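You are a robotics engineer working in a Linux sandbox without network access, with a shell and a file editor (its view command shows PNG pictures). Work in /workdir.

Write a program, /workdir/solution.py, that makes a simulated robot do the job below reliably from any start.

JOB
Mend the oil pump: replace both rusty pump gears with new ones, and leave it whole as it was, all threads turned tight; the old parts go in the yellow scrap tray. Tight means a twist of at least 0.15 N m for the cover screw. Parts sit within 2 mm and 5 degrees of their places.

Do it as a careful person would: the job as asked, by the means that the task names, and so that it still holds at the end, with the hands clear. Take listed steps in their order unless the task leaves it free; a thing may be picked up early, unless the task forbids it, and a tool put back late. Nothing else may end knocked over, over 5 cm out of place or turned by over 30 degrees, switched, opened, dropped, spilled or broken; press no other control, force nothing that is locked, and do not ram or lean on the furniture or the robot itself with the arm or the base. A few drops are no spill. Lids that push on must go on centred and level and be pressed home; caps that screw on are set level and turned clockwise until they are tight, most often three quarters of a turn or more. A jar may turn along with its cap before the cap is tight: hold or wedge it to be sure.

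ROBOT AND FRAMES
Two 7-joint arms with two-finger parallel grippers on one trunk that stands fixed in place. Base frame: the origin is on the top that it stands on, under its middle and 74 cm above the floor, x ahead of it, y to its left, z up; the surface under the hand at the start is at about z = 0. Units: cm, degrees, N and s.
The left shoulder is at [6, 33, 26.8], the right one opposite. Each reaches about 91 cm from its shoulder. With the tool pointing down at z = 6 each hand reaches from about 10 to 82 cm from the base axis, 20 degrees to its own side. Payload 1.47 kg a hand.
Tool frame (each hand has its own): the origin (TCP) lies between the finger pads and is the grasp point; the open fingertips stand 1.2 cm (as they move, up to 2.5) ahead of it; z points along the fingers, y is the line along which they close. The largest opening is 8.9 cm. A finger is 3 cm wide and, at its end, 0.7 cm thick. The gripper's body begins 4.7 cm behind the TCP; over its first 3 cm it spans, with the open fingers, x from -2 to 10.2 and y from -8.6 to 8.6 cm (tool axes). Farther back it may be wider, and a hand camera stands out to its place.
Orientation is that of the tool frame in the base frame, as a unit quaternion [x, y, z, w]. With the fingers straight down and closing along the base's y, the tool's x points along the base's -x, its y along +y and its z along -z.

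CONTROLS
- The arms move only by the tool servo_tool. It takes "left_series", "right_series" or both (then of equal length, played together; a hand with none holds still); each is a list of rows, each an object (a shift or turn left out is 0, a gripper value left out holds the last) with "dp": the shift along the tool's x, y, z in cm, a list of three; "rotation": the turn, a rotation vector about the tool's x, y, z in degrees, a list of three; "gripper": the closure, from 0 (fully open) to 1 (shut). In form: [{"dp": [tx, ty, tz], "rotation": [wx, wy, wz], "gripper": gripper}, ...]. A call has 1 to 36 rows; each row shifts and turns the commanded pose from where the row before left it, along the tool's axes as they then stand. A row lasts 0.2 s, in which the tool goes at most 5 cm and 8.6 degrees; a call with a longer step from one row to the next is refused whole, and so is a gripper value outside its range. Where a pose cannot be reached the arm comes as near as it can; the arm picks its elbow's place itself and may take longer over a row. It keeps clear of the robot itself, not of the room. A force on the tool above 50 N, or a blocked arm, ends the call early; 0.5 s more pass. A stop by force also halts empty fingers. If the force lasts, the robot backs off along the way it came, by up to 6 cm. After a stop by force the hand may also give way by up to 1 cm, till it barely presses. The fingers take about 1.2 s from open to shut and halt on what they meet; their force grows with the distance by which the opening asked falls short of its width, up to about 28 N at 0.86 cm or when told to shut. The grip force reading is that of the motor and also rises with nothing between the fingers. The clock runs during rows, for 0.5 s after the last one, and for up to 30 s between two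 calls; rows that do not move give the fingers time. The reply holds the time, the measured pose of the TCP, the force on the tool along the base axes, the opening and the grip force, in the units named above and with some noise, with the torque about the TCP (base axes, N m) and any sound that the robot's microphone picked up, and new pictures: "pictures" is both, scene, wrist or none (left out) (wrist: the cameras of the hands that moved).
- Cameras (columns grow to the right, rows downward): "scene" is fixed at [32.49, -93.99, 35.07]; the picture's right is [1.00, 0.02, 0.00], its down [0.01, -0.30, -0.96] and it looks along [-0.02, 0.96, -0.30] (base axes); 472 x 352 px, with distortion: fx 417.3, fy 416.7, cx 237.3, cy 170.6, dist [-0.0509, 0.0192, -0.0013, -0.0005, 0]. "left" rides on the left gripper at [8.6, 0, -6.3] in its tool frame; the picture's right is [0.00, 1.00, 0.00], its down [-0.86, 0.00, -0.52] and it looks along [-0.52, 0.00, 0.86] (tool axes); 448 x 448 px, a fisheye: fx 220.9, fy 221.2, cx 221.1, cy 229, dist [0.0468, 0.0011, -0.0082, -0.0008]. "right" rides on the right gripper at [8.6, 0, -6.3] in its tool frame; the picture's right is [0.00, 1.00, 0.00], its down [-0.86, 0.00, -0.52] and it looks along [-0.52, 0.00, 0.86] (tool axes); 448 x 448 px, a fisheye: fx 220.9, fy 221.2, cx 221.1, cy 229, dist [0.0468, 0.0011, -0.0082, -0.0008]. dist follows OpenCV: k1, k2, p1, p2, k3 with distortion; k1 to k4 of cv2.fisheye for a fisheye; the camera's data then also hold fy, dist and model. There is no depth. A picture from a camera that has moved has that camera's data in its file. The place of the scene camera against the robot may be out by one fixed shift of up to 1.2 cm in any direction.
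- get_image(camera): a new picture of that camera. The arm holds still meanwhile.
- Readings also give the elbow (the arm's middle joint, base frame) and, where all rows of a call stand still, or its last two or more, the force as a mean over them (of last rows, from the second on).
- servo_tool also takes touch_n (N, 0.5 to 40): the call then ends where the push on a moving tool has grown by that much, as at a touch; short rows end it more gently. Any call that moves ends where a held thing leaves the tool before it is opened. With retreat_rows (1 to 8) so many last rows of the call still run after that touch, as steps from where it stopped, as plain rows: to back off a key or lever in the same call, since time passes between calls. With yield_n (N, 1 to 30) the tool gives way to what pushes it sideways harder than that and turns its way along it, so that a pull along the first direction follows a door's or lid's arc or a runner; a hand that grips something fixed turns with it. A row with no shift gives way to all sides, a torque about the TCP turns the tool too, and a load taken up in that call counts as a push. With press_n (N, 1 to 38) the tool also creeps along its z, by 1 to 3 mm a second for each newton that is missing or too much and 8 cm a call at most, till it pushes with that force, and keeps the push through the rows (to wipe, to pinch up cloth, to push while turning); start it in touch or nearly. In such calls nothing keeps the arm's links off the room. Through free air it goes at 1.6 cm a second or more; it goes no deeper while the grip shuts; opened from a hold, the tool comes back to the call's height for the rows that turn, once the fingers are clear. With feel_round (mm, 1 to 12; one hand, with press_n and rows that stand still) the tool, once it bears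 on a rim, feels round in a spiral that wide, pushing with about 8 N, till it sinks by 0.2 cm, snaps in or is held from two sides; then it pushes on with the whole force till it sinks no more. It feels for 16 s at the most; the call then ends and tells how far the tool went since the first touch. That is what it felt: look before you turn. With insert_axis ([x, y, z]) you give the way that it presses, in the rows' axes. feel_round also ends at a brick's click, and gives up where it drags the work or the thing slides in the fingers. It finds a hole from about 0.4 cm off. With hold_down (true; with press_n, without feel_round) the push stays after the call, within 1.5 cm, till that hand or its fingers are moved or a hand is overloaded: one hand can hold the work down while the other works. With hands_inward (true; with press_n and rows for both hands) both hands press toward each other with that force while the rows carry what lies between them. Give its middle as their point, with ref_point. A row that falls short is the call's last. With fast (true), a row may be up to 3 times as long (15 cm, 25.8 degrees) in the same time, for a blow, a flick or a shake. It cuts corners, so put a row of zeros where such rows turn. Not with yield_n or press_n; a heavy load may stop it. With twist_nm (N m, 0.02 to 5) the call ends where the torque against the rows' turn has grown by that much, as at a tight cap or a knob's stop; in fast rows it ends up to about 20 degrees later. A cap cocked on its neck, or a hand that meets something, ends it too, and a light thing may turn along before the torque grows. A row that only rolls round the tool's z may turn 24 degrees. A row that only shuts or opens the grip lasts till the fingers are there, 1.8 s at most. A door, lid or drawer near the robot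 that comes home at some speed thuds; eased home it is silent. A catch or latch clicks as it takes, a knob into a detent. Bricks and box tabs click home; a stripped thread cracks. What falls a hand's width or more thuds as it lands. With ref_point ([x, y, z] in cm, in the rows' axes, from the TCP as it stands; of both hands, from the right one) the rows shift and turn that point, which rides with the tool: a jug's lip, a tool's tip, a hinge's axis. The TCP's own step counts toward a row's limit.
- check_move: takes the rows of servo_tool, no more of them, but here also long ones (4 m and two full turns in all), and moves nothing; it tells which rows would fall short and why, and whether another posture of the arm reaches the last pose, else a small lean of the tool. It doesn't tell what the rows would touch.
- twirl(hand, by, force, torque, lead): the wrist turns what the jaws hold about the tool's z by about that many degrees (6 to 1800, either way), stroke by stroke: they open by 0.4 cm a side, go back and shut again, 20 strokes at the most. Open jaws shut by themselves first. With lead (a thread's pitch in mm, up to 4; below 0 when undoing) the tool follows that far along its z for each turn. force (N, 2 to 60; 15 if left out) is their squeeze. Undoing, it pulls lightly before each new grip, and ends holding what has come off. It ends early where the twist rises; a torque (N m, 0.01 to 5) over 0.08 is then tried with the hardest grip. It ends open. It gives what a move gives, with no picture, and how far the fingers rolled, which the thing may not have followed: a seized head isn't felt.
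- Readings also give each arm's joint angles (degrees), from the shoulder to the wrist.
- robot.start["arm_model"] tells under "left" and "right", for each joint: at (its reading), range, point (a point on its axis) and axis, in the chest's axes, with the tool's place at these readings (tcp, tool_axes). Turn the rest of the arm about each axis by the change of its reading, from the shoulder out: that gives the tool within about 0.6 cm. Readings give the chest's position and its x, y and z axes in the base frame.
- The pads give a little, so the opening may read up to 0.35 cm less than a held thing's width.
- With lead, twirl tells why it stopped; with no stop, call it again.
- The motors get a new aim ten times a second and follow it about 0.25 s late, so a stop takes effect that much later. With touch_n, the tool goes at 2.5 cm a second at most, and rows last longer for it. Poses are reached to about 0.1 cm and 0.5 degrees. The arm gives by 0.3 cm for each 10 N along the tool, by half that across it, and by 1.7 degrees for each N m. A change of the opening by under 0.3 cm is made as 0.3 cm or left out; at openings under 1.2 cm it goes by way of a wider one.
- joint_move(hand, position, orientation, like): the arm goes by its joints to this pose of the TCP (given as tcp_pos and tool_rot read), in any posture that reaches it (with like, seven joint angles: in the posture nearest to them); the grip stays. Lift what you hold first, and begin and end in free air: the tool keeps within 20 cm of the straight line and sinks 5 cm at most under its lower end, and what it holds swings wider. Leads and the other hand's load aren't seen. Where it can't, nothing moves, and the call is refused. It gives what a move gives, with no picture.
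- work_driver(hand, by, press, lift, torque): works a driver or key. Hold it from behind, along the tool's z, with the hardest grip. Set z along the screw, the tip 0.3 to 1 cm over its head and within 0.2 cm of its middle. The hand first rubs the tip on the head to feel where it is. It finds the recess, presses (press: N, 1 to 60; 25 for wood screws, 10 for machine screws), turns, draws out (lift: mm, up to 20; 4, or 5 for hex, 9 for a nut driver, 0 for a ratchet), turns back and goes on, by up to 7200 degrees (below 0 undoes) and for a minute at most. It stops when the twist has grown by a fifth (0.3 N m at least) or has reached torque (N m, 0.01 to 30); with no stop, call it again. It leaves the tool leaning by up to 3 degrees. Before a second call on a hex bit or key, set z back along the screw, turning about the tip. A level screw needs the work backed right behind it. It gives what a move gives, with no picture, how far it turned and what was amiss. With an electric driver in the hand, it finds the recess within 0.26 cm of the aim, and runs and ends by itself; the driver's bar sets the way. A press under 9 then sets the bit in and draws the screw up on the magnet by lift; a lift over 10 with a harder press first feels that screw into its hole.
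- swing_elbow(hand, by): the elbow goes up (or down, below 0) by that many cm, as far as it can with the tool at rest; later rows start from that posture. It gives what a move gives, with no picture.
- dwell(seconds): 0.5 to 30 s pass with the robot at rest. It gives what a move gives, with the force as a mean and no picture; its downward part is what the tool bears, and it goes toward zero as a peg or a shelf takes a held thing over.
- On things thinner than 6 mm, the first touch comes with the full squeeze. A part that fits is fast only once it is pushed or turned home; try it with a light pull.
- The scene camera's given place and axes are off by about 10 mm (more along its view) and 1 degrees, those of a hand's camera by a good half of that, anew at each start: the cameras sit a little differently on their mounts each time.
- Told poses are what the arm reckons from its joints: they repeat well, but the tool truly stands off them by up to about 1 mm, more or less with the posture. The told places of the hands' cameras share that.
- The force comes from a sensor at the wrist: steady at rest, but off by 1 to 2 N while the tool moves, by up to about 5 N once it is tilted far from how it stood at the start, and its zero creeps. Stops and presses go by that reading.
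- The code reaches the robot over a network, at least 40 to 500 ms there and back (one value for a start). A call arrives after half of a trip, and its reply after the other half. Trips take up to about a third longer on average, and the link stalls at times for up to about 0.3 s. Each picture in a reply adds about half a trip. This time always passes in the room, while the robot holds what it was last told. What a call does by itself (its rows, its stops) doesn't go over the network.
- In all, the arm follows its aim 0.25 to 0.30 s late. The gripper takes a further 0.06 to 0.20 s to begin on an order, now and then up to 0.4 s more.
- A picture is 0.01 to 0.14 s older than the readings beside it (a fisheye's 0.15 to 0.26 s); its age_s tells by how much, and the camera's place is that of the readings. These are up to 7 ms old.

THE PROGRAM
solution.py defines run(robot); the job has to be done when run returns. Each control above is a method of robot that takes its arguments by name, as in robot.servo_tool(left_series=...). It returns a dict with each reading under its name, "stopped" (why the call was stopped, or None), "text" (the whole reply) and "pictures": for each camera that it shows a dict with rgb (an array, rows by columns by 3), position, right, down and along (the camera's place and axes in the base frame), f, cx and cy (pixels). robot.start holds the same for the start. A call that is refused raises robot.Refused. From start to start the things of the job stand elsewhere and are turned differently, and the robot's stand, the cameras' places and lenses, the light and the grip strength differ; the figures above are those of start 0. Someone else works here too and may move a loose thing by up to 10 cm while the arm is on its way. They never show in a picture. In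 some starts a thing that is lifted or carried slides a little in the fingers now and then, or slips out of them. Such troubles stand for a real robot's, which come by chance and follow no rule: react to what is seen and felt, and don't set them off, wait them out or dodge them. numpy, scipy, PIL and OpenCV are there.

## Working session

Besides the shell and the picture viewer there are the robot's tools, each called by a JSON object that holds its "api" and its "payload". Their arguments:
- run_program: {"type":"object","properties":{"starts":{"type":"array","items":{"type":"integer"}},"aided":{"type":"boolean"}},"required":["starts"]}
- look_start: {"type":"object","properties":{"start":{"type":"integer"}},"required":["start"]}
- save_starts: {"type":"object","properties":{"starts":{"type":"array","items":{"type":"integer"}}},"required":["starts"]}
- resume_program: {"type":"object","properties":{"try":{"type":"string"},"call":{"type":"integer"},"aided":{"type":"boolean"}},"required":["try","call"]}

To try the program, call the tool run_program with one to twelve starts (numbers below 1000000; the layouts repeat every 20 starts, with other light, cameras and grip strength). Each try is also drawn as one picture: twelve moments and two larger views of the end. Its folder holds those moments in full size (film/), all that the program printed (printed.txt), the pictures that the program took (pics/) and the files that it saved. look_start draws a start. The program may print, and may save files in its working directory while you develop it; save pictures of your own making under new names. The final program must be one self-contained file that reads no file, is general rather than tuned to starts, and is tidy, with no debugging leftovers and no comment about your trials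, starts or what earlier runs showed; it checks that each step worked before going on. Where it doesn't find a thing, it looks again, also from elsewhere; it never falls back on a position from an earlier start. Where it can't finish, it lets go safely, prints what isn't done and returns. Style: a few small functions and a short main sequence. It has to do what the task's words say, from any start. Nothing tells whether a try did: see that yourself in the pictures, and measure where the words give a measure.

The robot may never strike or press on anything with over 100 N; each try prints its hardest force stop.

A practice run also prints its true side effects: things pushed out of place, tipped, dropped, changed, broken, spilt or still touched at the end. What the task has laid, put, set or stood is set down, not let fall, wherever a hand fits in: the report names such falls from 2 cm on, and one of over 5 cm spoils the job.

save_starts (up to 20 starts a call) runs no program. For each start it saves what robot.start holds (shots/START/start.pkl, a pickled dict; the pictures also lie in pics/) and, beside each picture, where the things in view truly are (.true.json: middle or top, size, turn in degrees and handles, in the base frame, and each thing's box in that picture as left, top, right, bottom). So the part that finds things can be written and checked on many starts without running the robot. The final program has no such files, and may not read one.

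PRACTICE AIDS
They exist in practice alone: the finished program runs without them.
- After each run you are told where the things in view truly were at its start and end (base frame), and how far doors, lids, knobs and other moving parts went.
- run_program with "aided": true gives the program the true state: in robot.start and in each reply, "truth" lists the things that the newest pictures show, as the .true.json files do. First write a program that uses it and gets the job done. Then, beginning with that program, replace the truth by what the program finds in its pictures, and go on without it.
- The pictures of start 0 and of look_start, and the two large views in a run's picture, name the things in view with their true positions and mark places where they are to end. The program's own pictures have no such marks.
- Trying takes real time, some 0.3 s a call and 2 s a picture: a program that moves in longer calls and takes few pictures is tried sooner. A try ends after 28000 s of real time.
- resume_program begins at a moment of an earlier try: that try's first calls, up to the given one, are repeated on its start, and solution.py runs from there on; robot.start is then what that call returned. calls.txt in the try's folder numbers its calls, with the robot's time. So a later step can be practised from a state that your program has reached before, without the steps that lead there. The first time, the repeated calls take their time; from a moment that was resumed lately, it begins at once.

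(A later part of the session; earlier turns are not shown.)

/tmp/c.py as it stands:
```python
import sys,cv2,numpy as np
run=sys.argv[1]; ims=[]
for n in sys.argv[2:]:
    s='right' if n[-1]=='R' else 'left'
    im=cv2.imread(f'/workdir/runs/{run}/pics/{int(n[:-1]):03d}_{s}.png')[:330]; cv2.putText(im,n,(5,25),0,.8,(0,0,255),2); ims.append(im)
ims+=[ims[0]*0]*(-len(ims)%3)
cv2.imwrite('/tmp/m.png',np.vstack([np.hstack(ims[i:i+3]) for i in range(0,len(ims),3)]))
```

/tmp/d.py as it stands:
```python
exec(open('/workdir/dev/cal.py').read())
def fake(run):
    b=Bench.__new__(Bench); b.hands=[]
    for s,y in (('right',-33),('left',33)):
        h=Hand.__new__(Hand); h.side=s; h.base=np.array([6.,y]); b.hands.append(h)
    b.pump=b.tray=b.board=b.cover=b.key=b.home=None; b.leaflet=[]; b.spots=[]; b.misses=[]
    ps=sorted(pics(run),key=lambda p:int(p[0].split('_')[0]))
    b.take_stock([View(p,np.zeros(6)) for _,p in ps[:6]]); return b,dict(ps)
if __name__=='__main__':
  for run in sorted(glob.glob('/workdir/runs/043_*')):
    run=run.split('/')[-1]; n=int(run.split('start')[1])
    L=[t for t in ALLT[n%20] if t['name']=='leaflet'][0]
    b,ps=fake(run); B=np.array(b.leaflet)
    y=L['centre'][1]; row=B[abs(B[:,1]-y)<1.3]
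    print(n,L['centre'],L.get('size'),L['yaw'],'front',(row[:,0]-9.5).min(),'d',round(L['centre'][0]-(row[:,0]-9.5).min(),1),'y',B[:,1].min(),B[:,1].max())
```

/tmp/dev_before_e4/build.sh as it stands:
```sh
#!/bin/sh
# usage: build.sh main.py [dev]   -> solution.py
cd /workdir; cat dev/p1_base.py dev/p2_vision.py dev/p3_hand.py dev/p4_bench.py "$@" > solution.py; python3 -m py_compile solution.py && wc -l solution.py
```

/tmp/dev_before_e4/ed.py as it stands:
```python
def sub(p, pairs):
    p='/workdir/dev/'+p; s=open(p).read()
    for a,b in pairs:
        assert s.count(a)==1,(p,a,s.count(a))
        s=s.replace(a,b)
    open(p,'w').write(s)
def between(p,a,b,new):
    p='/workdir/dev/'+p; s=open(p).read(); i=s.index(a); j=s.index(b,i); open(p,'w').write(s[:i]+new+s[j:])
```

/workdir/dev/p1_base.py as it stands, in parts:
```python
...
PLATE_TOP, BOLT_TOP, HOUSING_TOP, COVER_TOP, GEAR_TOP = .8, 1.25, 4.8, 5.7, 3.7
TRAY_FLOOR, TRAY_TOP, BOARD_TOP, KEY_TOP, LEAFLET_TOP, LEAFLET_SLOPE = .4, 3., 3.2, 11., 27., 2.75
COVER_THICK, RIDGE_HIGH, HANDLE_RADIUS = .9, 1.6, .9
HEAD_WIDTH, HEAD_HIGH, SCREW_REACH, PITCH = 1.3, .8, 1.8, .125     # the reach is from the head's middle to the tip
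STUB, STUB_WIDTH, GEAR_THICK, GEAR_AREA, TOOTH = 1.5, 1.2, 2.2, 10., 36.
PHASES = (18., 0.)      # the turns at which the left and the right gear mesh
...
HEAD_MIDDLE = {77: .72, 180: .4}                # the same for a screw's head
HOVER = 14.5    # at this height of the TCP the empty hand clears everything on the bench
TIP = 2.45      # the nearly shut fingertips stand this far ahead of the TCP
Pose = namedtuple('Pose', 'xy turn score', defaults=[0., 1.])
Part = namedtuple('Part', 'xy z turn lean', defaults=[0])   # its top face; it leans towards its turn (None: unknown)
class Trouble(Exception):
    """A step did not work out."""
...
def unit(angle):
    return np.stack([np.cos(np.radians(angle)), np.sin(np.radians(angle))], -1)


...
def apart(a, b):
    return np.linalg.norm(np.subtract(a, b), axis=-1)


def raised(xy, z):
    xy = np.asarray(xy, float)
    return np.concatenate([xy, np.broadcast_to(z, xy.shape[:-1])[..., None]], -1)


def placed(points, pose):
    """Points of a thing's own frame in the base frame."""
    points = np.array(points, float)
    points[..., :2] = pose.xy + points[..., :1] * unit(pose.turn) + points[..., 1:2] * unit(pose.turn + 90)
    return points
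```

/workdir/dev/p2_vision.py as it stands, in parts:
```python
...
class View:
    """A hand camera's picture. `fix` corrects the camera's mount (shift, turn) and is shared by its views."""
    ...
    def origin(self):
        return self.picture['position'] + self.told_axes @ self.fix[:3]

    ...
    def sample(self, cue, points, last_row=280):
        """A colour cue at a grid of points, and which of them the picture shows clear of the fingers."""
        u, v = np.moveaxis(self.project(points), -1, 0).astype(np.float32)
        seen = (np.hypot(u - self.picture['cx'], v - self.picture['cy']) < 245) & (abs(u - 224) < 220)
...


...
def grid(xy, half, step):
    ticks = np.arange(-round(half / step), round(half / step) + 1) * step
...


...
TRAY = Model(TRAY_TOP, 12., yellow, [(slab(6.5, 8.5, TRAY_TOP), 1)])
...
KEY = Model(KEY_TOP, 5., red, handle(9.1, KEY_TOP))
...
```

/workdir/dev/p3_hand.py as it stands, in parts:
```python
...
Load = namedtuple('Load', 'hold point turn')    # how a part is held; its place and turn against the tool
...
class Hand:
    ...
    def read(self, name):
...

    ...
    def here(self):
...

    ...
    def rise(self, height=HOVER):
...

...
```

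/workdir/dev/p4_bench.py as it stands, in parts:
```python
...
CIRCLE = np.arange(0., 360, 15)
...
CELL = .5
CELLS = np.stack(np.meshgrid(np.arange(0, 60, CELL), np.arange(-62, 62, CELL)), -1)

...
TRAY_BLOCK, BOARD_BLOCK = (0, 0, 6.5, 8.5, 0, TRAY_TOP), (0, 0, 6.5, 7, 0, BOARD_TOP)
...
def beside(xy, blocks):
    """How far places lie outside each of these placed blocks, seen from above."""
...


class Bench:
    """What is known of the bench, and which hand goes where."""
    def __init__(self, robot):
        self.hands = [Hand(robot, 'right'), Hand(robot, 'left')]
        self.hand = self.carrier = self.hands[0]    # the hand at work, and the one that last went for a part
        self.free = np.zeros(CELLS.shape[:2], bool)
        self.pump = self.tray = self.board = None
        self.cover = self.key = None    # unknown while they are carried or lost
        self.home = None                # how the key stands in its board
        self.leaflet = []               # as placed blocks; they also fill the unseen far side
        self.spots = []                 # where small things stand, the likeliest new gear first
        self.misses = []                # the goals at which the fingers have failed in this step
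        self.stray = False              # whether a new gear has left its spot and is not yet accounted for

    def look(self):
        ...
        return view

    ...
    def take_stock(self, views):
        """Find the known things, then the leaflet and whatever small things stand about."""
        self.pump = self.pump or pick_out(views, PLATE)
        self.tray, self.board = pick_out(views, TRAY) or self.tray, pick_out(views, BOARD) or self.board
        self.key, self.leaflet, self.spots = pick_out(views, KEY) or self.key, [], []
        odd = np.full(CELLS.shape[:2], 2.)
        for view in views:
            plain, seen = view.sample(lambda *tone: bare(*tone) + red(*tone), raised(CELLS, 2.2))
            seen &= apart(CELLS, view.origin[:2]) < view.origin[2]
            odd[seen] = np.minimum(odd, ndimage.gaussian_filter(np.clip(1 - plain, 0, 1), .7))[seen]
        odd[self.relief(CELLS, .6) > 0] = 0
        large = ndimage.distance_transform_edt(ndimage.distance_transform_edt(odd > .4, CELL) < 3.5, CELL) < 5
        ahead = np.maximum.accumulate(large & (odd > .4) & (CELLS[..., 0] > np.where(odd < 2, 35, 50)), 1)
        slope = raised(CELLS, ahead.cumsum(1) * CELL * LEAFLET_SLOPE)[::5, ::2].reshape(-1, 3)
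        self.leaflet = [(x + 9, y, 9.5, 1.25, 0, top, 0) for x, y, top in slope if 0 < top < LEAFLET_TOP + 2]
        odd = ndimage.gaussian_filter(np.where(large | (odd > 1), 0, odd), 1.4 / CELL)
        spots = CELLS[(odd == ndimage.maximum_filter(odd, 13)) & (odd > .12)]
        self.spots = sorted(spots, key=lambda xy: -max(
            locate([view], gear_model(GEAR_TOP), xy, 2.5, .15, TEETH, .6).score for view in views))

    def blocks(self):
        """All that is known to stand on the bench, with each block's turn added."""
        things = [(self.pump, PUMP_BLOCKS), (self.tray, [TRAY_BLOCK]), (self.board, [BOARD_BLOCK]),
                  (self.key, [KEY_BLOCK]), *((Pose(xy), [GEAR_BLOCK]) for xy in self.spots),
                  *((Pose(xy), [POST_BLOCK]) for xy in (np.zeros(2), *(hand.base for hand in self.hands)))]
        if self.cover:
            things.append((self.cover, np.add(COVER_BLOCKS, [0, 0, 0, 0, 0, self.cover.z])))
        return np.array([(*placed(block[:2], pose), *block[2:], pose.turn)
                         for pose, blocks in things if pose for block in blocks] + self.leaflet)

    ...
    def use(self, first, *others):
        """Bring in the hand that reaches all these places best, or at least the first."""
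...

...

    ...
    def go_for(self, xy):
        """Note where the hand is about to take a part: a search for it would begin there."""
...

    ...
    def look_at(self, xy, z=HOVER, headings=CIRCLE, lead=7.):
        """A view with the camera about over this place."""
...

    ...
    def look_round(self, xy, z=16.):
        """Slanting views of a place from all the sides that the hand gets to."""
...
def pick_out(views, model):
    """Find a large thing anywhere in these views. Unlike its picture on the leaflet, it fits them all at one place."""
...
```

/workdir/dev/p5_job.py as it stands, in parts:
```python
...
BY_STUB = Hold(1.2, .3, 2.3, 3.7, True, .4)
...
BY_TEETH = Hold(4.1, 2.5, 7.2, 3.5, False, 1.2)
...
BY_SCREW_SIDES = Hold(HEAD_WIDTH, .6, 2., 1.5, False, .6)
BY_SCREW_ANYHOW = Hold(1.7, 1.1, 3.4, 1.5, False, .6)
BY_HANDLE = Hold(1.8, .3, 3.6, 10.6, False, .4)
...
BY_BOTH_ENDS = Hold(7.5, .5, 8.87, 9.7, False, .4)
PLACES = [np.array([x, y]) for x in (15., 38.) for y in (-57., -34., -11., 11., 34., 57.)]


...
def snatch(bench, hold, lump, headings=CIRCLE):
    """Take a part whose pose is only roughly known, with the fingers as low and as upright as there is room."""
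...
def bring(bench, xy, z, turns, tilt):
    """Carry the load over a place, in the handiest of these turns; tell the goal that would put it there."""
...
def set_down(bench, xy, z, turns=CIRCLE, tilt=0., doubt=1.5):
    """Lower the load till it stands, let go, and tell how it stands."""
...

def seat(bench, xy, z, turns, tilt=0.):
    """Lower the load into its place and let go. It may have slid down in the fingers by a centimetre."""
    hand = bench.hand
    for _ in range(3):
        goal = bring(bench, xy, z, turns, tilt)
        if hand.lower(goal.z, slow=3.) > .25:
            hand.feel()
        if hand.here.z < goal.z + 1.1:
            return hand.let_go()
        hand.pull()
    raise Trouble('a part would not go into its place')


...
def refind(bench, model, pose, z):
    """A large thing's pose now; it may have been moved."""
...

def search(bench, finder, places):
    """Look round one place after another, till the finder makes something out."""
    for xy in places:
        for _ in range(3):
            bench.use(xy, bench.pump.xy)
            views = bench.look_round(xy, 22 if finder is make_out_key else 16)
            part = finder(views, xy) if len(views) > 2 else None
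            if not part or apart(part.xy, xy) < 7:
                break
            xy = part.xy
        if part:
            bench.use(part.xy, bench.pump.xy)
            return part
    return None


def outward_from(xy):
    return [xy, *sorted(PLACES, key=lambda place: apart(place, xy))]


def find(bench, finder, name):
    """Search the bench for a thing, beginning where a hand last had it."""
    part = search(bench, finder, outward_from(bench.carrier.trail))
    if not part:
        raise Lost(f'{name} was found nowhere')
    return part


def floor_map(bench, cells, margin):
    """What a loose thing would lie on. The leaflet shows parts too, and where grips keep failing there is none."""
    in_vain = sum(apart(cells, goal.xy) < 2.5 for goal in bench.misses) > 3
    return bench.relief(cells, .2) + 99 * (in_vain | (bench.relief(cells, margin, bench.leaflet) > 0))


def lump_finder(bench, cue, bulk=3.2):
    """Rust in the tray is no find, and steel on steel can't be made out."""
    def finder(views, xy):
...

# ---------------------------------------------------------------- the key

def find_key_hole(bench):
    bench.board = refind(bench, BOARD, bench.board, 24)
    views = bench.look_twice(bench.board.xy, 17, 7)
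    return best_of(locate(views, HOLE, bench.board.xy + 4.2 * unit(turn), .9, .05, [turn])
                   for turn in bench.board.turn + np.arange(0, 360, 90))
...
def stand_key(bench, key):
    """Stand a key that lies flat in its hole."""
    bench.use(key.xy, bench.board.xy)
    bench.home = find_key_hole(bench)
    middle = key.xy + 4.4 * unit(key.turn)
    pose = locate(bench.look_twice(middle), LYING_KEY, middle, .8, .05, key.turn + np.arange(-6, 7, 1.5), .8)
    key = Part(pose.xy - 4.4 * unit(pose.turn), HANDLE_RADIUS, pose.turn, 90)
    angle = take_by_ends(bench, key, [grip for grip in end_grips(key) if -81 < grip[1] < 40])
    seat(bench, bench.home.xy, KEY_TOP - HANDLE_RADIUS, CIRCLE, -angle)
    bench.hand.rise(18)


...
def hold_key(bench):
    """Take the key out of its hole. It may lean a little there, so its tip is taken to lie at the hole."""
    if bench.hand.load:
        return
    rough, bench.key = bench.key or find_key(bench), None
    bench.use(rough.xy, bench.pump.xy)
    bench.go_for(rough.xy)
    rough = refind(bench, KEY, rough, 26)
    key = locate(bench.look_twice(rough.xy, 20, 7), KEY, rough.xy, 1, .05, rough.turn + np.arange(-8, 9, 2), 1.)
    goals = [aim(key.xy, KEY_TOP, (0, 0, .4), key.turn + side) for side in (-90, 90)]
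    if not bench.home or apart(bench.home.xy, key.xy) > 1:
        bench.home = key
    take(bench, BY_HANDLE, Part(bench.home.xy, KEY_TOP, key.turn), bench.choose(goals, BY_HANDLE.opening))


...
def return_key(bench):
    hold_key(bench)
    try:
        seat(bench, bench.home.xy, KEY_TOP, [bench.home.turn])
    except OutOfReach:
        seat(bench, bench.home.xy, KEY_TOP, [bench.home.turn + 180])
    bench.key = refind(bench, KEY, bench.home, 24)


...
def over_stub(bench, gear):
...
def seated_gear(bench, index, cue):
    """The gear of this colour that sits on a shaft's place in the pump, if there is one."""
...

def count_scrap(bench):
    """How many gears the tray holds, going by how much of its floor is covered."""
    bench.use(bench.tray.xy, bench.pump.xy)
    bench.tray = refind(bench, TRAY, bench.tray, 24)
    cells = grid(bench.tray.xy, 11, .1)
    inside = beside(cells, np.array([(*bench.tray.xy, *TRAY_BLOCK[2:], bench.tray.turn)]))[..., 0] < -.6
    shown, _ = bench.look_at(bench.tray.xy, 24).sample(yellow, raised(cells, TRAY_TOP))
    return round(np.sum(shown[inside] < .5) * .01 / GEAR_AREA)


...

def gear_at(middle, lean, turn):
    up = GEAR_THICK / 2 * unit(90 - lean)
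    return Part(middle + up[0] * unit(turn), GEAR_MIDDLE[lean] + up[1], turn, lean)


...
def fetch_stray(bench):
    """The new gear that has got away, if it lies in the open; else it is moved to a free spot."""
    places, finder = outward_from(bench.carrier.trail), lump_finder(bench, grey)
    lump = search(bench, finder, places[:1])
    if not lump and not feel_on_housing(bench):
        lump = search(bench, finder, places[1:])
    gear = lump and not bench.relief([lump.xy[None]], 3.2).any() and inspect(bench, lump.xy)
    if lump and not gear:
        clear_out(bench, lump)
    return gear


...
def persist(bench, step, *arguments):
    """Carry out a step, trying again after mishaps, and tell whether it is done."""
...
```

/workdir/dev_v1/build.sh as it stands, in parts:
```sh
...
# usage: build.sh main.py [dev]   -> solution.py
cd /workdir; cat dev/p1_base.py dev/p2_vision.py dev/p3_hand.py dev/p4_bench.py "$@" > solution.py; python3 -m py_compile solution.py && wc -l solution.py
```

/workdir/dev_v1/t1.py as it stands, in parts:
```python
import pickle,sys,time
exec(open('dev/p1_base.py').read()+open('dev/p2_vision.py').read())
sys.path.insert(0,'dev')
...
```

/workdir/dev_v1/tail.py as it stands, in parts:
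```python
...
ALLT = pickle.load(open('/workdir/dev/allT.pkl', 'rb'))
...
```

View /tmp/m.png

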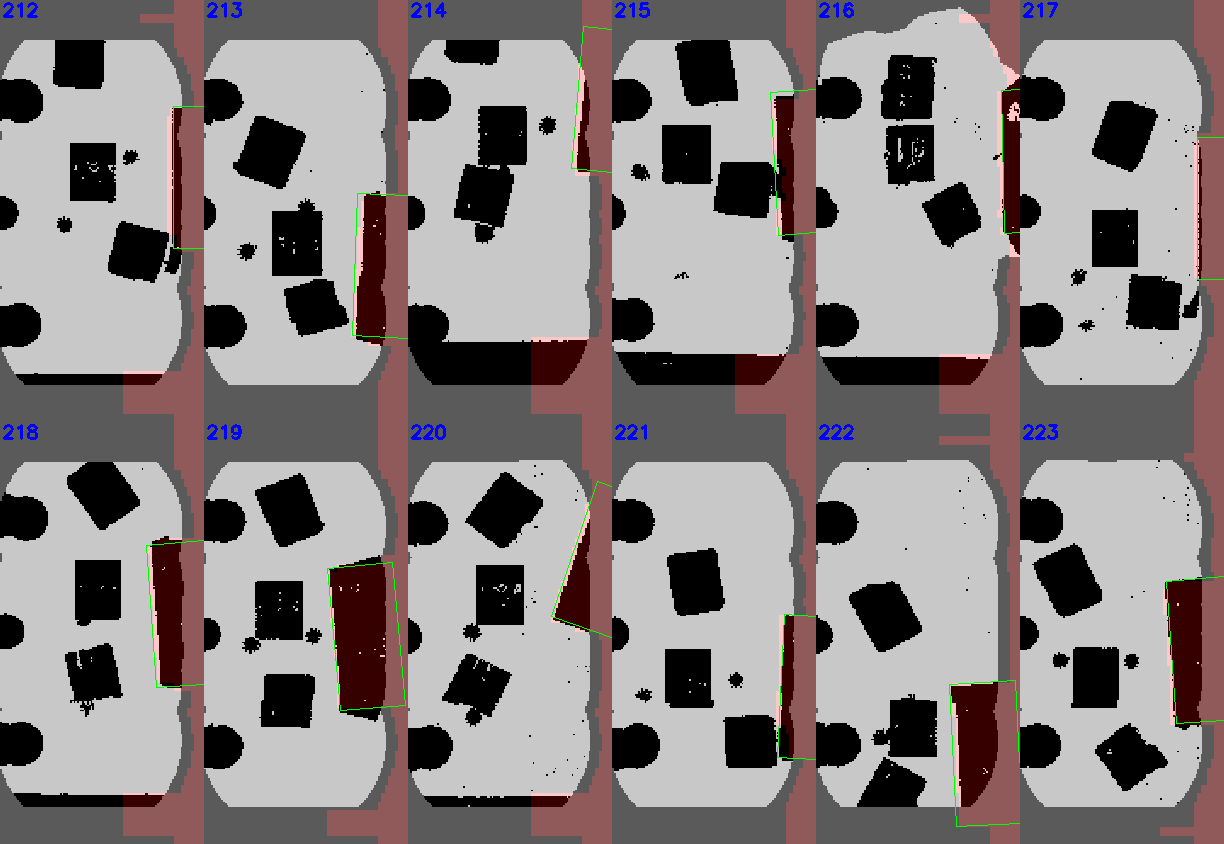

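```bash
cd /workdir && awk 'NR>=345 && NR<=447 {printf "%s:%s+%.0f ", $1, substr($4,1,2), $2-p} {p=$2}' runs/043_start222/calls.txt; echo; echo;  awk 'NR>=598 && NR<=670 {printf "%s:%s+%.0f ", $1, substr($4,1,2), $2-p} {p=$2}' runs/043_start222/calls.txt; echo; grep -n -A22 "> return_key" runs/044_start222/log.txt | cut -c1-210 | tail -22; ls runs/043_start222/film
```

```text
345:se+2 346:se+3 347:se+4 348:se+1 349:se+3 350:se+4 351:se+1 352:se+3 353:se+4 354:ch+0 355:se+2 356:dw+1 357:ge+0 358:ch+0 359:se+1 360:dw+1 361:ge+0 362:ch+0 363:se+5 364:dw+1 365:ge+0 366:se+2 367:jo+3 368:ch+0 369:se+3 370:se+3 371:se+2 372:se+2 373:ch+0 374:se+4 375:se+1 376:se+1 377:wo+63 378:se+5 379:se+1 380:se+2 381:ch+0 382:se+3 383:se+1 384:se+1 385:wo+10 386:se+2 387:ch+0 388:se+2 389:se+1 390:se+1 391:wo+63 392:se+5 393:se+1 394:se+2 395:ch+0 396:se+4 397:se+1 398:se+1 399:wo+45 400:se+5 401:se+1 402:se+2 403:ch+0 404:se+6 405:se+1 406:se+1 407:wo+63 408:se+1 409:se+1 410:se+2 411:ch+0 412:se+4 413:se+3 414:se+9 415:se+2 416:ch+0 417:se+1 418:se+3 419:se+6 420:se+2 421:ch+0 422:se+1 423:se+3 424:se+8 425:se+2 426:ch+0 427:se+1 428:se+3 429:se+12 430:se+3 431:ch+0 432:se+1 433:se+3 434:se+17 435:se+2 436:ch+0 437:se+1 438:se+3 439:se+13 440:se+2 441:ch+3 442:se+3 443:se+1 444:ch+0 445:se+7 446:dw+1 447:ge+0 

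598:ge+0 599:ch+1 600:se+3 601:se+6 602:se+2 603:se+2 604:ch+0 605:se+8 606:se+8 607:se+17 608:se+2 609:se+1 610:se+1 611:jo+2 612:ch+0 613:se+2 614:dw+1 615:ge+0 616:ch+0 617:se+1 618:dw+1 619:ge+0 620:ch+0 621:se+4 622:dw+1 623:ge+0 624:ch+0 625:se+2 626:se+3 627:se+2 628:se+2 629:ch+0 630:se+3 631:se+3 632:se+16 633:se+2 634:ch+0 635:se+2 636:se+3 637:se+12 638:se+2 639:ch+0 640:se+2 641:se+3 642:se+15 643:se+2 644:ch+0 645:se+2 646:se+3 647:se+16 648:se+2 649:ch+0 650:se+2 651:se+3 652:se+17 653:se+2 654:ch+0 655:se+2 656:se+3 657:se+15 658:se+2 659:ch+3 660:se+9 661:se+4 662:se+1 663:se+1 664:se+1 665:se+2 666:jo+4 667:ch+0 668:se+2 669:dw+1 670:ge+0 
560: 841.9 #398 > return_key 
561- 841.9 #398  > hold_key 
562- 841.9 #398  < hold_key None
563- 841.9 #398  > seat  [25.34 47.91] 11.00 [28.69]
564- 841.9 #399   = choose  [G([25.31 47.97],11.45,118.83,0.00)] 2.90 -> G([25.31 47.97],11.45,118.83,0.00)
565- 846.1 #400     servo l 16  [25.22,48.04,19.60] h119.0 w 1.80 F [-0.10,0.20,-0.60] Tz -0.02 J7 69.30 Q [-55 -48  15 160  12  68] 
566- 854.4 #401     servo l 32 {'touch_n': 3} [25.23,47.96,11.43] h118.9 w 1.80 F [0.20,0.30,0.20] Tz -0.01 J7 69.40 Q [-54 -40  19 170  16  50] stopped in row 30 (left hand): the force on the tool changed by a
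567- 854.4 #401   = lower l 11.45 slow=3.00 -> -0.02
568- 855.5 #402     servo l 1  [25.22,47.96,11.42] h118.9 w 2.92 F [0.30,0.30,0.10] Tz -0.01 J7 69.40 Q [-54 -40  18 170  16  50] 
569- 855.5 #402  < seat None
570- 855.5 #402  > refind  M(11.0,red) P([25.34 47.91],28.69,0.92) 24
571- 855.5 #403   = choose  list24 2.92 0.50 -> G([27.15 41.15],24,105.00,0.00)
572- 857.4 #404     servo l 4  [27.12,41.13,23.94] h105.2 w 2.92 F [0.00,0.30,-0.10] Tz -0.02 J7 68.30 Q [-44 -56  17 155  14  79] 
573- 858.6 #406     pic left cover screw[23.7, 31.1, 5.4]y124 cover screw[30.7, 24.9, 5.4]y117 red hex key[25.2, 47.9, 5.7]y-61 gear board[21.5, 46.0, 1.6]y-62
574- 858.6 #406   = locate [] M(11.0,red) [25.34 47.91] 12 0.30 arr(19,) -> P([25.29 47.87],29.31,0.97)
575- 858.6 #406  < refind P([25.29 47.87],29.31,0.97)
576- 858.6 #406 < return_key None
577- 858.6 #406 > free_hand 
578- 860.4 #407    servo l 1  [27.14,41.12,24.03] h105.2 w 4.00 F [0.00,0.30,-0.10] Tz -0.02 J7 68.20 Q [-44 -55  17 155  14  79] 
579- 860.4 #407 < free_hand None
580- 863.9 #408   servo l 12  [16.11,90.13,39.98] h79.9 w 4.00 F [-0.20,0.20,-0.10] Tz -0.02 J7 -3.10 Q [-72  29 -14  50   7 102] 
00_0s.png
01_67s.png
02_113s.png
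03_179s.png
04_282s.png
05_433s.png
06_601s.png
07_918s.png
08_1183s.png
09_1472s.png
10_1723s.png
11_2032s.png
```

```bash
cd /workdir && awk 'NR>=490 && NR<=553 {printf "%s:%s+%.1f ", $1, substr($4,1,2), $2-p} {p=$2}' runs/043_start222/calls.txt; cat > dev/m_peek.py <<'E'
def run(robot):
    s = robot.start
    print(s['text'][:1200])
    r = robot.get_image(camera='scene')
    print([(t['name'], t.get('centre'), t.get('yaw'), t.get('tilt')) for t in r.get('truth', []) if 'key' in t['name']])
E
python3 /tmp/c.py 043_start222 549L 556R 560R 566R 570R 608L
```

```text
490:ge+0.2 491:ch+3.8 492:se+5.2 493:dw+1.2 494:ge+0.3 495:se+7.2 496:jo+3.4 497:se+5.6 498:ch+0.2 499:se+7.6 500:dw+1.2 501:ge+0.2 502:ch+0.5 503:se+2.1 504:dw+1.2 505:ge+0.2 506:se+1.1 507:jo+2.1 508:ch+0.2 509:se+4.5 510:dw+1.2 511:ge+0.3 512:ch+0.4 513:se+2.1 514:dw+1.2 515:ge+0.3 516:ch+1.8 517:ch+0.2 518:ch+0.2 519:ch+0.3 520:ch+0.2 521:ch+0.3 522:ch+0.2 523:ch+0.2 524:ch+0.2 525:se+2.6 526:se+7.9 527:se+1.5 528:se+2.5 529:ch+0.2 530:se+1.6 531:ch+2.7 532:se+1.0 533:ch+2.6 534:se+1.0 535:ch+2.9 536:se+1.1 537:ch+2.5 538:se+1.1 539:ch+2.7 540:se+0.9 541:ch+2.6 542:se+5.6 543:se+7.8 544:se+1.2 545:se+1.3 546:se+1.4 547:se+5.6 548:jo+3.6 549:ch+0.2 550:se+5.0 551:dw+1.2 552:ge+0.3 553:ch+0.3 
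```

View /tmp/m.png

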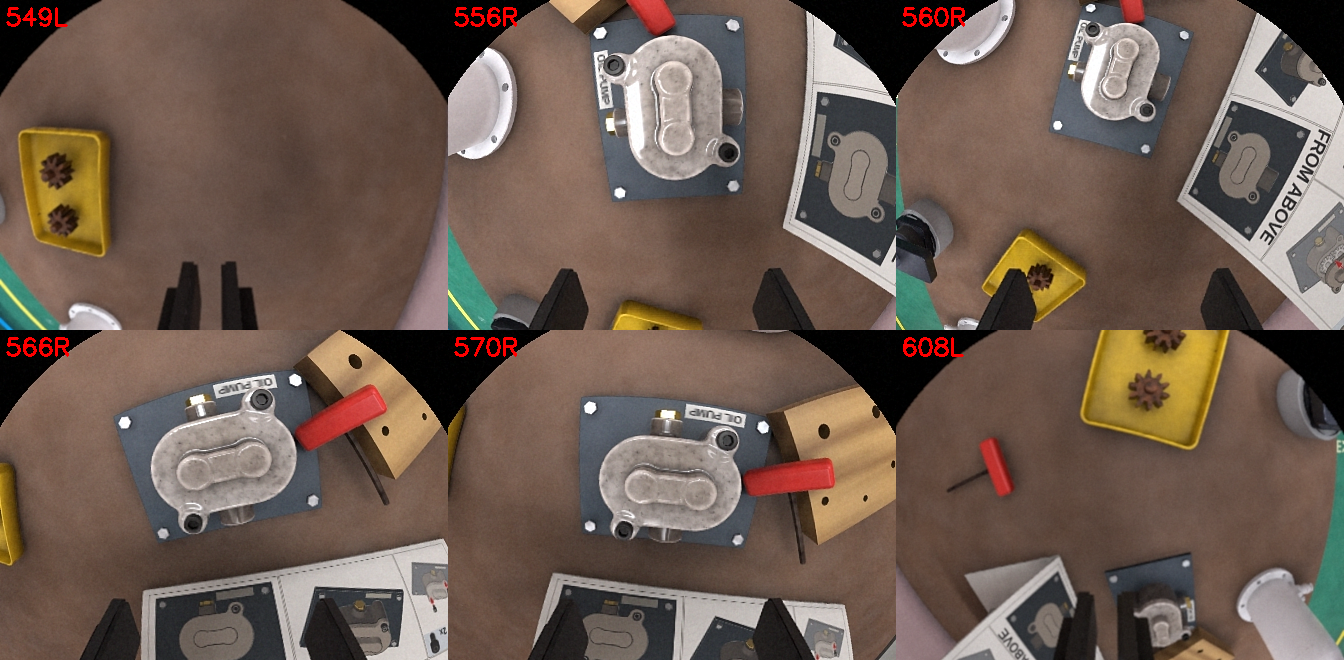

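```bash
cd /workdir && cat > /tmp/f.py <<'E'
exec(open('/workdir/dev/ed.py').read())
sub('p1_base.py', [("STUB, STUB_WIDTH, GEAR_THICK, GEAR_AREA, TOOTH = 1.5, 1.2, 2.2, 10., 36.", "STUB, STUB_WIDTH, GEAR_THICK, GEAR_AREA, TOOTH = 1.5, 1.2, 2.2, 9., 36.")])
sub('p4_bench.py', [
("np.arange(0, 60, CELL)", "np.arange(0, 70, CELL)"),
("        self.free = np.zeros(CELLS.shape[:2], bool)\n",
 "        self.free = np.zeros(CELLS.shape[:2], bool)     # where bare table was seen\n"
 "        self.far = np.zeros_like(self.free)             # where the leaflet may stand, and the unseen far side\n"),
("        self.leaflet = []               # as placed blocks; they also fill the unseen far side\n",
 "        self.scrap = 0.                 # how much of the tray's floor the gears counted so far cover\n"),
("        self.key, self.leaflet, self.spots = pick_out(views, KEY) or self.key, [], []\n",
 "        self.key, self.far[:], self.spots = pick_out(views, KEY) or self.key, False, []\n"),
("""        ahead = np.maximum.accumulate(large & (odd > .4) & (CELLS[..., 0] > np.where(odd < 2, 35, 50)), 1)
        slope = raised(CELLS, ahead.cumsum(1) * CELL * LEAFLET_SLOPE)[::5, ::2].reshape(-1, 3)
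        self.leaflet = [(x + 9, y, 9.5, 1.25, 0, top, 0) for x, y, top in slope if 0 < top < LEAFLET_TOP + 2]
""", """        self.far = large & (odd > .4) & (CELLS[..., 0] > np.where(odd < 2, 35, 50))
"""),
("""    def blocks(self):
""", """    def leaflet(self):
        \"\"\"The leaflet's slope as placed blocks, rising from where the bare table ends.\"\"\"
        behind = np.maximum.accumulate(ndimage.binary_opening(self.far & ~self.free, np.ones((5, 5))), 1)
        slope = raised(CELLS, behind.cumsum(1) * CELL * LEAFLET_SLOPE)[::5, ::2].reshape(-1, 3)
        return [(x + 9, y, 9.5, 2, 0, top, 0) for x, y, top in slope if 0 < top < LEAFLET_TOP + 2]

    def blocks(self):
"""),
("for block in blocks] + self.leaflet)", "for block in blocks] + self.leaflet())"),
])
sub('p5_job.py', [
("PLACES = [np.array([x, y]) for x in (15., 38.) for y in (-57., -34., -11., 11., 34., 57.)]\n", ""),
("""def seat(bench, xy, z, turns, tilt=0.):
    \"\"\"Lower the load into its place and let go. It may have slid down in the fingers by a centimetre.\"\"\"
    hand = bench.hand
    for _ in range(3):
        goal = bring(bench, xy, z, turns, tilt)
""", """def seat(bench, xy, z, turns, tilt=0., shifts=(0, 0, 0)):
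    \"\"\"Lower the load into its place and let go. It may have slid in the fingers: down, or aside by these shifts.\"\"\"
    hand = bench.hand
    for shift in shifts:
        goal = bring(bench, xy + shift * unit(hand.here.heading), z, turns, tilt)
"""),
("""def search(bench, finder, places):
    \"\"\"Look round one place after another, till the finder makes something out.\"\"\"
    for xy in places:
        for _ in range(3):
            bench.use(xy, bench.pump.xy)
            views = bench.look_round(xy, 22 if finder is make_out_key else 16)
            part = finder(views, xy) if len(views) > 2 else None
            if not part or apart(part.xy, xy) < 7:
                break
            xy = part.xy
        if part:
            bench.use(part.xy, bench.pump.xy)
            return part
    return None


def outward_from(xy):
    return [xy, *sorted(PLACES, key=lambda place: apart(place, xy))]
""", """def search(bench, finder, places):
    \"\"\"Look round one place after another, till the finder makes something out on this bench.\"\"\"
    for xy in places:
        for _ in range(3):
            bench.use(xy, bench.pump.xy)
            views = bench.look_round(xy, 22 if finder is make_out_key else 16)
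            part = finder(views, xy) if len(views) > 2 else None
            if not part or abs(part.xy[1] - bench.pump.xy[1]) > BENCH_HALF:
                break
            if apart(part.xy, xy) < 7:
                bench.use(part.xy, bench.pump.xy)
                return part
            xy = part.xy
    return None


def places_to_search(bench):
    \"\"\"Where a hand last had the part, and from there outward over the bench.\"\"\"
    trail = bench.carrier.trail
    places = [np.array([x, bench.pump.xy[1] + y]) for x in (15., 38.) for y in (-46, -23, 0, 23, 46)]
    return [trail, *sorted(places, key=lambda place: apart(place, trail))]
"""),
("""    \"\"\"Search the bench for a thing, beginning where a hand last had it.\"\"\"
    part = search(bench, finder, outward_from(bench.carrier.trail))
""", """    part = search(bench, finder, places_to_search(bench))
"""),
("outward_from(bench.carrier.trail), lump_finder", "places_to_search(bench), lump_finder"),
("margin, bench.leaflet)", "margin, bench.leaflet())"),
("KEY_TOP - HANDLE_RADIUS, CIRCLE, -angle)", "KEY_TOP - HANDLE_RADIUS, CIRCLE, -angle, KEY_SHIFTS)"),
("apart(bench.home.xy, key.xy) > 1:", "apart(bench.home.xy, key.xy) > 1.5:"),
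("""        seat(bench, bench.home.xy, KEY_TOP, [bench.home.turn])
""", """        seat(bench, bench.home.xy, KEY_TOP, [bench.home.turn], shifts=KEY_SHIFTS)
"""),
("KEY_TOP, [bench.home.turn + 180])", "KEY_TOP, [bench.home.turn + 180], shifts=KEY_SHIFTS)"),
("""# ---------------------------------------------------------------- the key

""", """# ---------------------------------------------------------------- the key

KEY_SHIFTS = (0, .6, -.6, 1.2, -1.2, 0)     # where its tip may be when it has pivoted in the fingers


"""),
])
sub('p1_base.py', [("HOVER = 14.5 ", "BENCH_HALF = 60.        # farther to the side of the pump lie other people's benches\nHOVER = 14.5 ")])
between('p5_job.py', 'def count_scrap(bench):', 'def gear_at(', '''def scan_tray(bench):
    """The places at which something covers the tray's floor, and their area."""
    bench.use(bench.tray.xy, bench.pump.xy)
    bench.tray = refind(bench, TRAY, bench.tray, 24)
    cells = grid(bench.tray.xy, 11, .1)
    inside = beside(cells, np.array([(*bench.tray.xy, *TRAY_BLOCK[2:], bench.tray.turn)]))[..., 0] < -.6
    shown, _ = bench.look_at(bench.tray.xy, 24).sample(yellow, raised(cells, TRAY_TOP))
    covered = cells[inside & (shown < .5)]
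    return covered, len(covered) * .01


def scrap_gear(bench, index):
    """Put an old gear in the tray. One that has slipped out of the fingers may have landed there already."""
    covered, area = scan_tray(bench)
    gear = seated_gear(bench, index, ruddy)
    if gear or area < bench.scrap + GEAR_AREA / 2:
        if gear:
            take(bench, BY_STUB, gear, over_stub(bench, gear))
        else:
            snatch(bench, BY_TEETH, find(bench, lump_finder(bench, rust), 'an old gear'))
        places = placed([(0, 3.5), (0, -3.5), (2.5, 4.5), (-2.5, 4.5), (2.5, -4.5), (-2.5, -4.5)], bench.tray)
        place = max(places, key=lambda xy: apart(covered, xy).min(initial=3))
        set_down(bench, place, TRAY_FLOOR + GEAR_TOP - 1.1 * (not gear))
        area = scan_tray(bench)[1]
    if area < bench.scrap + GEAR_AREA / 2:
        raise Trouble('an old gear is not in the tray')
    bench.scrap = area


''')
E
python3 /tmp/f.py && sed -i 's/count_scrap/scan_tray/' dev/tail.py && cat > /tmp/g.py <<'E'
__name__='x'
src=open('/tmp/d.py').read().replace("b.leaflet=[];","b.free=np.zeros(CELLS.shape[:2],bool); b.far=b.free.copy();")
exec(src)
def see(b,p):
    view=View(p,np.zeros(6))
    is_bare, seen = view.sample(bare, raised(CELLS, 0), last_row=235)
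    seen &= apart(CELLS, view.origin[:2]) < .9 * view.origin[2]
    b.free[seen] = is_bare[seen] > .5
for run in sorted(glob.glob('/workdir/runs/043_*')):
    run=run.split('/')[-1]; n=int(run.split('start')[1])
    L=[t for t in ALLT[n%20] if t['name']=='leaflet'][0]
    b,ps=fake(run); out=[]
    foot=placed([(s,-9.65) for s in (-17,-8,0,8,17)],Pose(np.array(L['centre'][:2]),L['yaw']))
    if foot[2,0]>L['centre'][0]: foot=placed([(s,9.65) for s in (-17,-8,0,8,17)],Pose(np.array(L['centre'][:2]),L['yaw']))
    for k,(name,p) in enumerate(ps.items()):
        see(b,p)
        if k==5 or k==len(ps)-1 or name=='697_right' and n==216:
            B=np.array(b.leaflet()); out.append(np.array([(B[abs(B[:,1]-y)<2.01][:,0]-9.5).min(initial=99)-x for x,y in foot]).round(1))
            if name=='697_right': keep=b; free=b.free.copy()
    print(n,*out)
b=keep; b.free=free; b.spots=[]; b.cover=Part(b.pump.xy,COVER_TOP,0)
for h in b.hands:
    h.unfold=lambda *a:False; h.can_reach=lambda g:True
Hand.wrist=0
def take(bench,hold,lump,goal): print('take',goal, bench.hand.side)
b.call_in=lambda h:setattr(b,'hand',h)
for x in (52.9,53.5,54,54.5,55):
  for turn in (18,60,108,160):
    b.hand=b.hands[0]; screw=Part(np.array([x,-15.8]),.72,turn,77); print(x,turn,end=' ')
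    try: snatch(b, BY_SCREW_SIDES, screw, screw.turn + np.array([0, 180]))
    except OutOfReach:
        try: print('any',end=' '); snatch(b, BY_SCREW_ANYHOW, screw._replace(xy=placed((-.6, 0), screw)))
        except OutOfReach: print('no')
E
python3 /tmp/g.py | sed 's/np.float64//g; s/np.int64//g' | cut -c1-150
```

```text
212 [-0.6 -0.6 -0.6 -0.6 -0.6] [-0.6 -0.6 -0.6  0.4  0.4]
213 [0.5 0.2 1.9 1.7 1.4] [-0.5  0.2 -0.1 -0.3  0.4]
214 [ 1.1  1.3  0.6 -0.1 -0.9] [ 1.1  0.3  0.6 -0.1  0.1]
215 [0.7 1.2 1.6 1.1 0.5] [0.7 1.2 1.6 2.1 1.5]
216 [-0.7 -1.6 -1.5 -2.3 -1.2] [-0.7 -0.6 -0.5 -0.3 -0.2] [-0.7 -0.6 -0.5 -1.3 -1.2]
217 [0.1 0.1 0.1 0.1 0.1] [0.1 0.1 0.1 0.1 0.1]
218 [0.7 1.4 0.9 0.5 1.1] [0.7 0.4 0.9 0.5 1.1]
219 [-0.2  0.6  0.3  0.  -0.2] [-0.2  0.6  0.3  0.   0.8]
220 [ 0.1  0.1  0.5  0.9 -2. ] [-0.9 -0.9  1.5  0.9 -0. ]
221 [ 2.7  0.3 -0.2 -0.6 -0.1] [ 3.7 -0.7 -1.2  0.4 -0.1]
222 [0.2 1.7 1.1 1.6 0. ] [ 0.2 -0.3  0.1  0.6  0. ]
223 [-0.2 -0.5 -1.  -0.4 -0.8] [ 0.8  0.5 -1.  -0.4 -0.8]
52.9 18 take Goal(xy=array([ 51.85, -16.14]), z=(2.75), heading=(198), tilt=0) left
52.9 60 any take Goal(xy=array([ 52.6 , -16.32]), z=(2.75), heading=(180.0), tilt=0) left
52.9 108 any take Goal(xy=array([ 51.99, -16.37]), z=(2.75), heading=(180.0), tilt=0) left
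52.9 160 take Goal(xy=array([ 51.87, -15.42]), z=(2.7499999999999996), heading=(160), tilt=0) right
53.5 18 any take Goal(xy=array([ 52.93, -15.99]), z=(2.75), heading=(180.0), tilt=0) left
53.5 60 any take Goal(xy=array([ 52.1 , -16.32]), z=(2.75), heading=(180.0), tilt=0) left
53.5 108 any take Goal(xy=array([ 52.59, -16.37]), z=(2.75), heading=(180.0), tilt=0) left
53.5 160 any no
54 18 any take Goal(xy=array([ 52.33, -15.99]), z=(2.75), heading=(180.0), tilt=0) left
54 60 any take Goal(xy=array([ 52.6 , -16.32]), z=(2.75), heading=(180.0), tilt=0) left
54 108 any no
54 160 any no
54.5 18 any take Goal(xy=array([ 52.83, -15.99]), z=(2.75), heading=(180.0), tilt=0) left
54.5 60 any no
54.5 108 any no
54.5 160 any no
55 18 any no
55 60 any no
55 108 any no
55 160 any no
```

```bash
cd /workdir && awk 'NR>=538 && NR<=576 {printf "%s:%s+%.1f ", $1, substr($4,1,2), $2-p} {p=$2}' runs/043_start216/calls.txt; cat > dev/m_screw2.py <<'E'
FAILS, LIMIT = 3, 3000
def run(robot):
    bench = Bench(robot)
    globals()['LIMIT'] = robot.start['time'] + 700
    for hand in bench.hands: hand.rise()
    persist(bench, find_parts)
    bench.go_for(np.array([43., -15.]))
    print('ok', persist(bench, run_in_screw, 1))
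    bench.look_at(bench.pump.xy, 20)
E
dev/build.sh dev/p5_job.py dev/m_screw2.py dev/tail.py
```

```text
538:ge+0.1 539:ch+6.3 540:se+3.2 541:se+6.3 542:se+1.8 543:se+2.3 544:ch+0.0 545:se+4.0 546:se+3.7 547:se+1.2 548:se+1.0 549:se+1.4 550:se+4.9 551:se+1.4 552:se+3.0 553:se+4.0 554:se+1.2 555:se+3.0 556:se+3.8 557:se+1.4 558:se+2.9 559:se+3.8 560:se+1.2 561:se+3.0 562:se+3.8 563:se+1.2 564:se+3.0 565:se+3.8 566:se+1.4 567:se+3.0 568:se+3.4 569:se+1.6 570:se+4.9 571:se+1.4 572:ch+0.0 573:se+2.0 574:dw+1.1 575:ge+0.0 576:ch+0.2 1619 solution.py
```

{"api": "resume_program", "payload": {"try": "043_start216", "call": 575, "aided": true}}

```text
start 216: the program ran to its end; ended at 1199 s after 168 calls; force stops 0; side effects: none; picture: runs/045_start216/film.png
truly, at the start (base frame, cm): new pump gear middle [18.6, 0.8, 2.6], turned 12.0 degrees; new pump gear middle [35.3, -7.3, 2.2], turned 154.0 degrees; pump cover middle [27.2, -17.0, 6.1], turned -90.0 degrees; cover screw middle [23.7, -13.9, 5.4], turned -90.0 degrees; cover screw middle [30.7, -20.1, 5.4], turned -90.0 degrees; yellow scrap tray top [27.6, -36.0, 0.4], turned -87.0 degrees; red hex key middle [43.4, -1.1, 5.7], turned -117.0 degrees; gear board middle [39.7, 0.8, 1.6], turned -117.0 degrees; yellow scrap tray middle [27.6, -36.0, 1.5], turned -87.0 degrees; leaflet middle [64.6, -14.5, 13.3], turned -91.0 degrees
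truly, at the end (base frame, cm): pump cover middle [27.1, -17.0, 6.1], turned -90.0 degrees; cover screw middle [23.7, -13.9, 5.4], turned 56.0 degrees; cover screw middle [30.7, -20.1, 5.4], turned -97.0 degrees; rusty pump gear middle [27.3, -32.5, 3.0], turned -124.0 degrees; rusty pump gear middle [27.8, -39.5, 3.0], turned -117.0 degrees; red hex key middle [43.4, -1.1, 5.7], turned -117.0 degrees; yellow scrap tray middle [27.6, -36.0, 1.5], turned -87.0 degrees; gear board middle [39.7, 0.8, 1.6], turned -117.0 degrees; leaflet middle [64.6, -14.5, 13.3], turned -91.0 degrees
run_in_screw: a part slipped out of the fingers
ok True
t 1198.4 calls 168
```

```bash
cd /workdir && cat > dev/m_key2.py <<'E'
FAILS, LIMIT = 1, 3000
def run(robot):
    bench = Bench(robot)
    globals()['LIMIT'] = robot.start['time'] + 300
    hand = bench.hand = bench.carrier = bench.hands[1]; bench.hands[0].parked = True
    bench.pump = hand.pump = Pose(np.array([27.2, 28.]), 0.); bench.cover = Part(bench.pump.xy, COVER_TOP, 0.)
    bench.board = Pose(np.array([21.6, 46.]), 28.); bench.home = Pose(np.array([25.34, 47.91]), 28.69)
    bench.far[:] = CELLS[..., 0] > 41
    hand.load = Load(BY_HANDLE, np.array([0, 0, .45]), -90.)
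    hand.look(); print(hand.here)
    print('ok', persist(bench, return_key))
E
dev/build.sh dev/p5_job.py dev/m_key2.py dev/tail.py
```

```text
1621 solution.py
```

{"api": "resume_program", "payload": {"try": "043_start222", "call": 410, "aided": true}}

```text
start 222: the program ran to its end; ended at 1363 s after 150 calls; force stops 0; side effects: none; picture: runs/046_start222/film.png
truly, at the start (base frame, cm): new pump gear middle [18.6, 29.2, 2.6], turned -151.0 degrees; new pump gear middle [27.5, 18.7, 2.6], turned -151.0 degrees; pump cover middle [27.2, 28.0, 6.1], turned -90.0 degrees; cover screw middle [23.7, 31.1, 5.4], turned -90.0 degrees; cover screw middle [30.7, 24.9, 5.4], turned -90.0 degrees; yellow scrap tray top [20.9, -5.4, 0.4], turned -118.0 degrees; leaflet middle [50.0, 35.6, 13.3], turned -93.0 degrees; red hex key middle [25.3, 47.9, 5.7], turned -62.0 degrees; gear board middle [21.6, 46.0, 1.6], turned -62.0 degrees; yellow scrap tray middle [20.9, -5.4, 1.5], turned -118.0 degrees
truly, at the end (base frame, cm): pump cover middle [27.2, 27.9, 6.1], turned -91.0 degrees; cover screw middle [23.7, 31.1, 5.4], turned 113.0 degrees; rusty pump gear middle [22.8, -2.3, 3.0], turned -138.0 degrees; rusty pump gear middle [19.5, -8.6, 3.0], turned -132.0 degrees; yellow scrap tray top [20.9, -5.4, 0.4], turned -118.0 degrees; gear board middle [21.4, 45.8, 1.6], turned -62.0 degrees; red hex key middle [34.6, 46.2, 0.9], turned 96.0 degrees; leaflet middle [50.1, 35.5, 13.3], turned -93.0 degrees; connecting rod middle [36.0, -73.0, 8.0], turned -90.0 degrees; new piston middle [24.0, -75.5, 2.4], turned -66.0 degrees; rod rack middle [36.0, -73.0, 5.1], turned -90.0 degrees
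Goal(xy=array([23.46, 31.12]), z=np.float64(21.66), heading=np.float64(-14.0253936385771), tilt=np.float64(-0.9663216408826225))
return_key: a part would not go into its place
LIMIT in /return_key/hold_key/find_key/find
t 1362.4 calls 150
```

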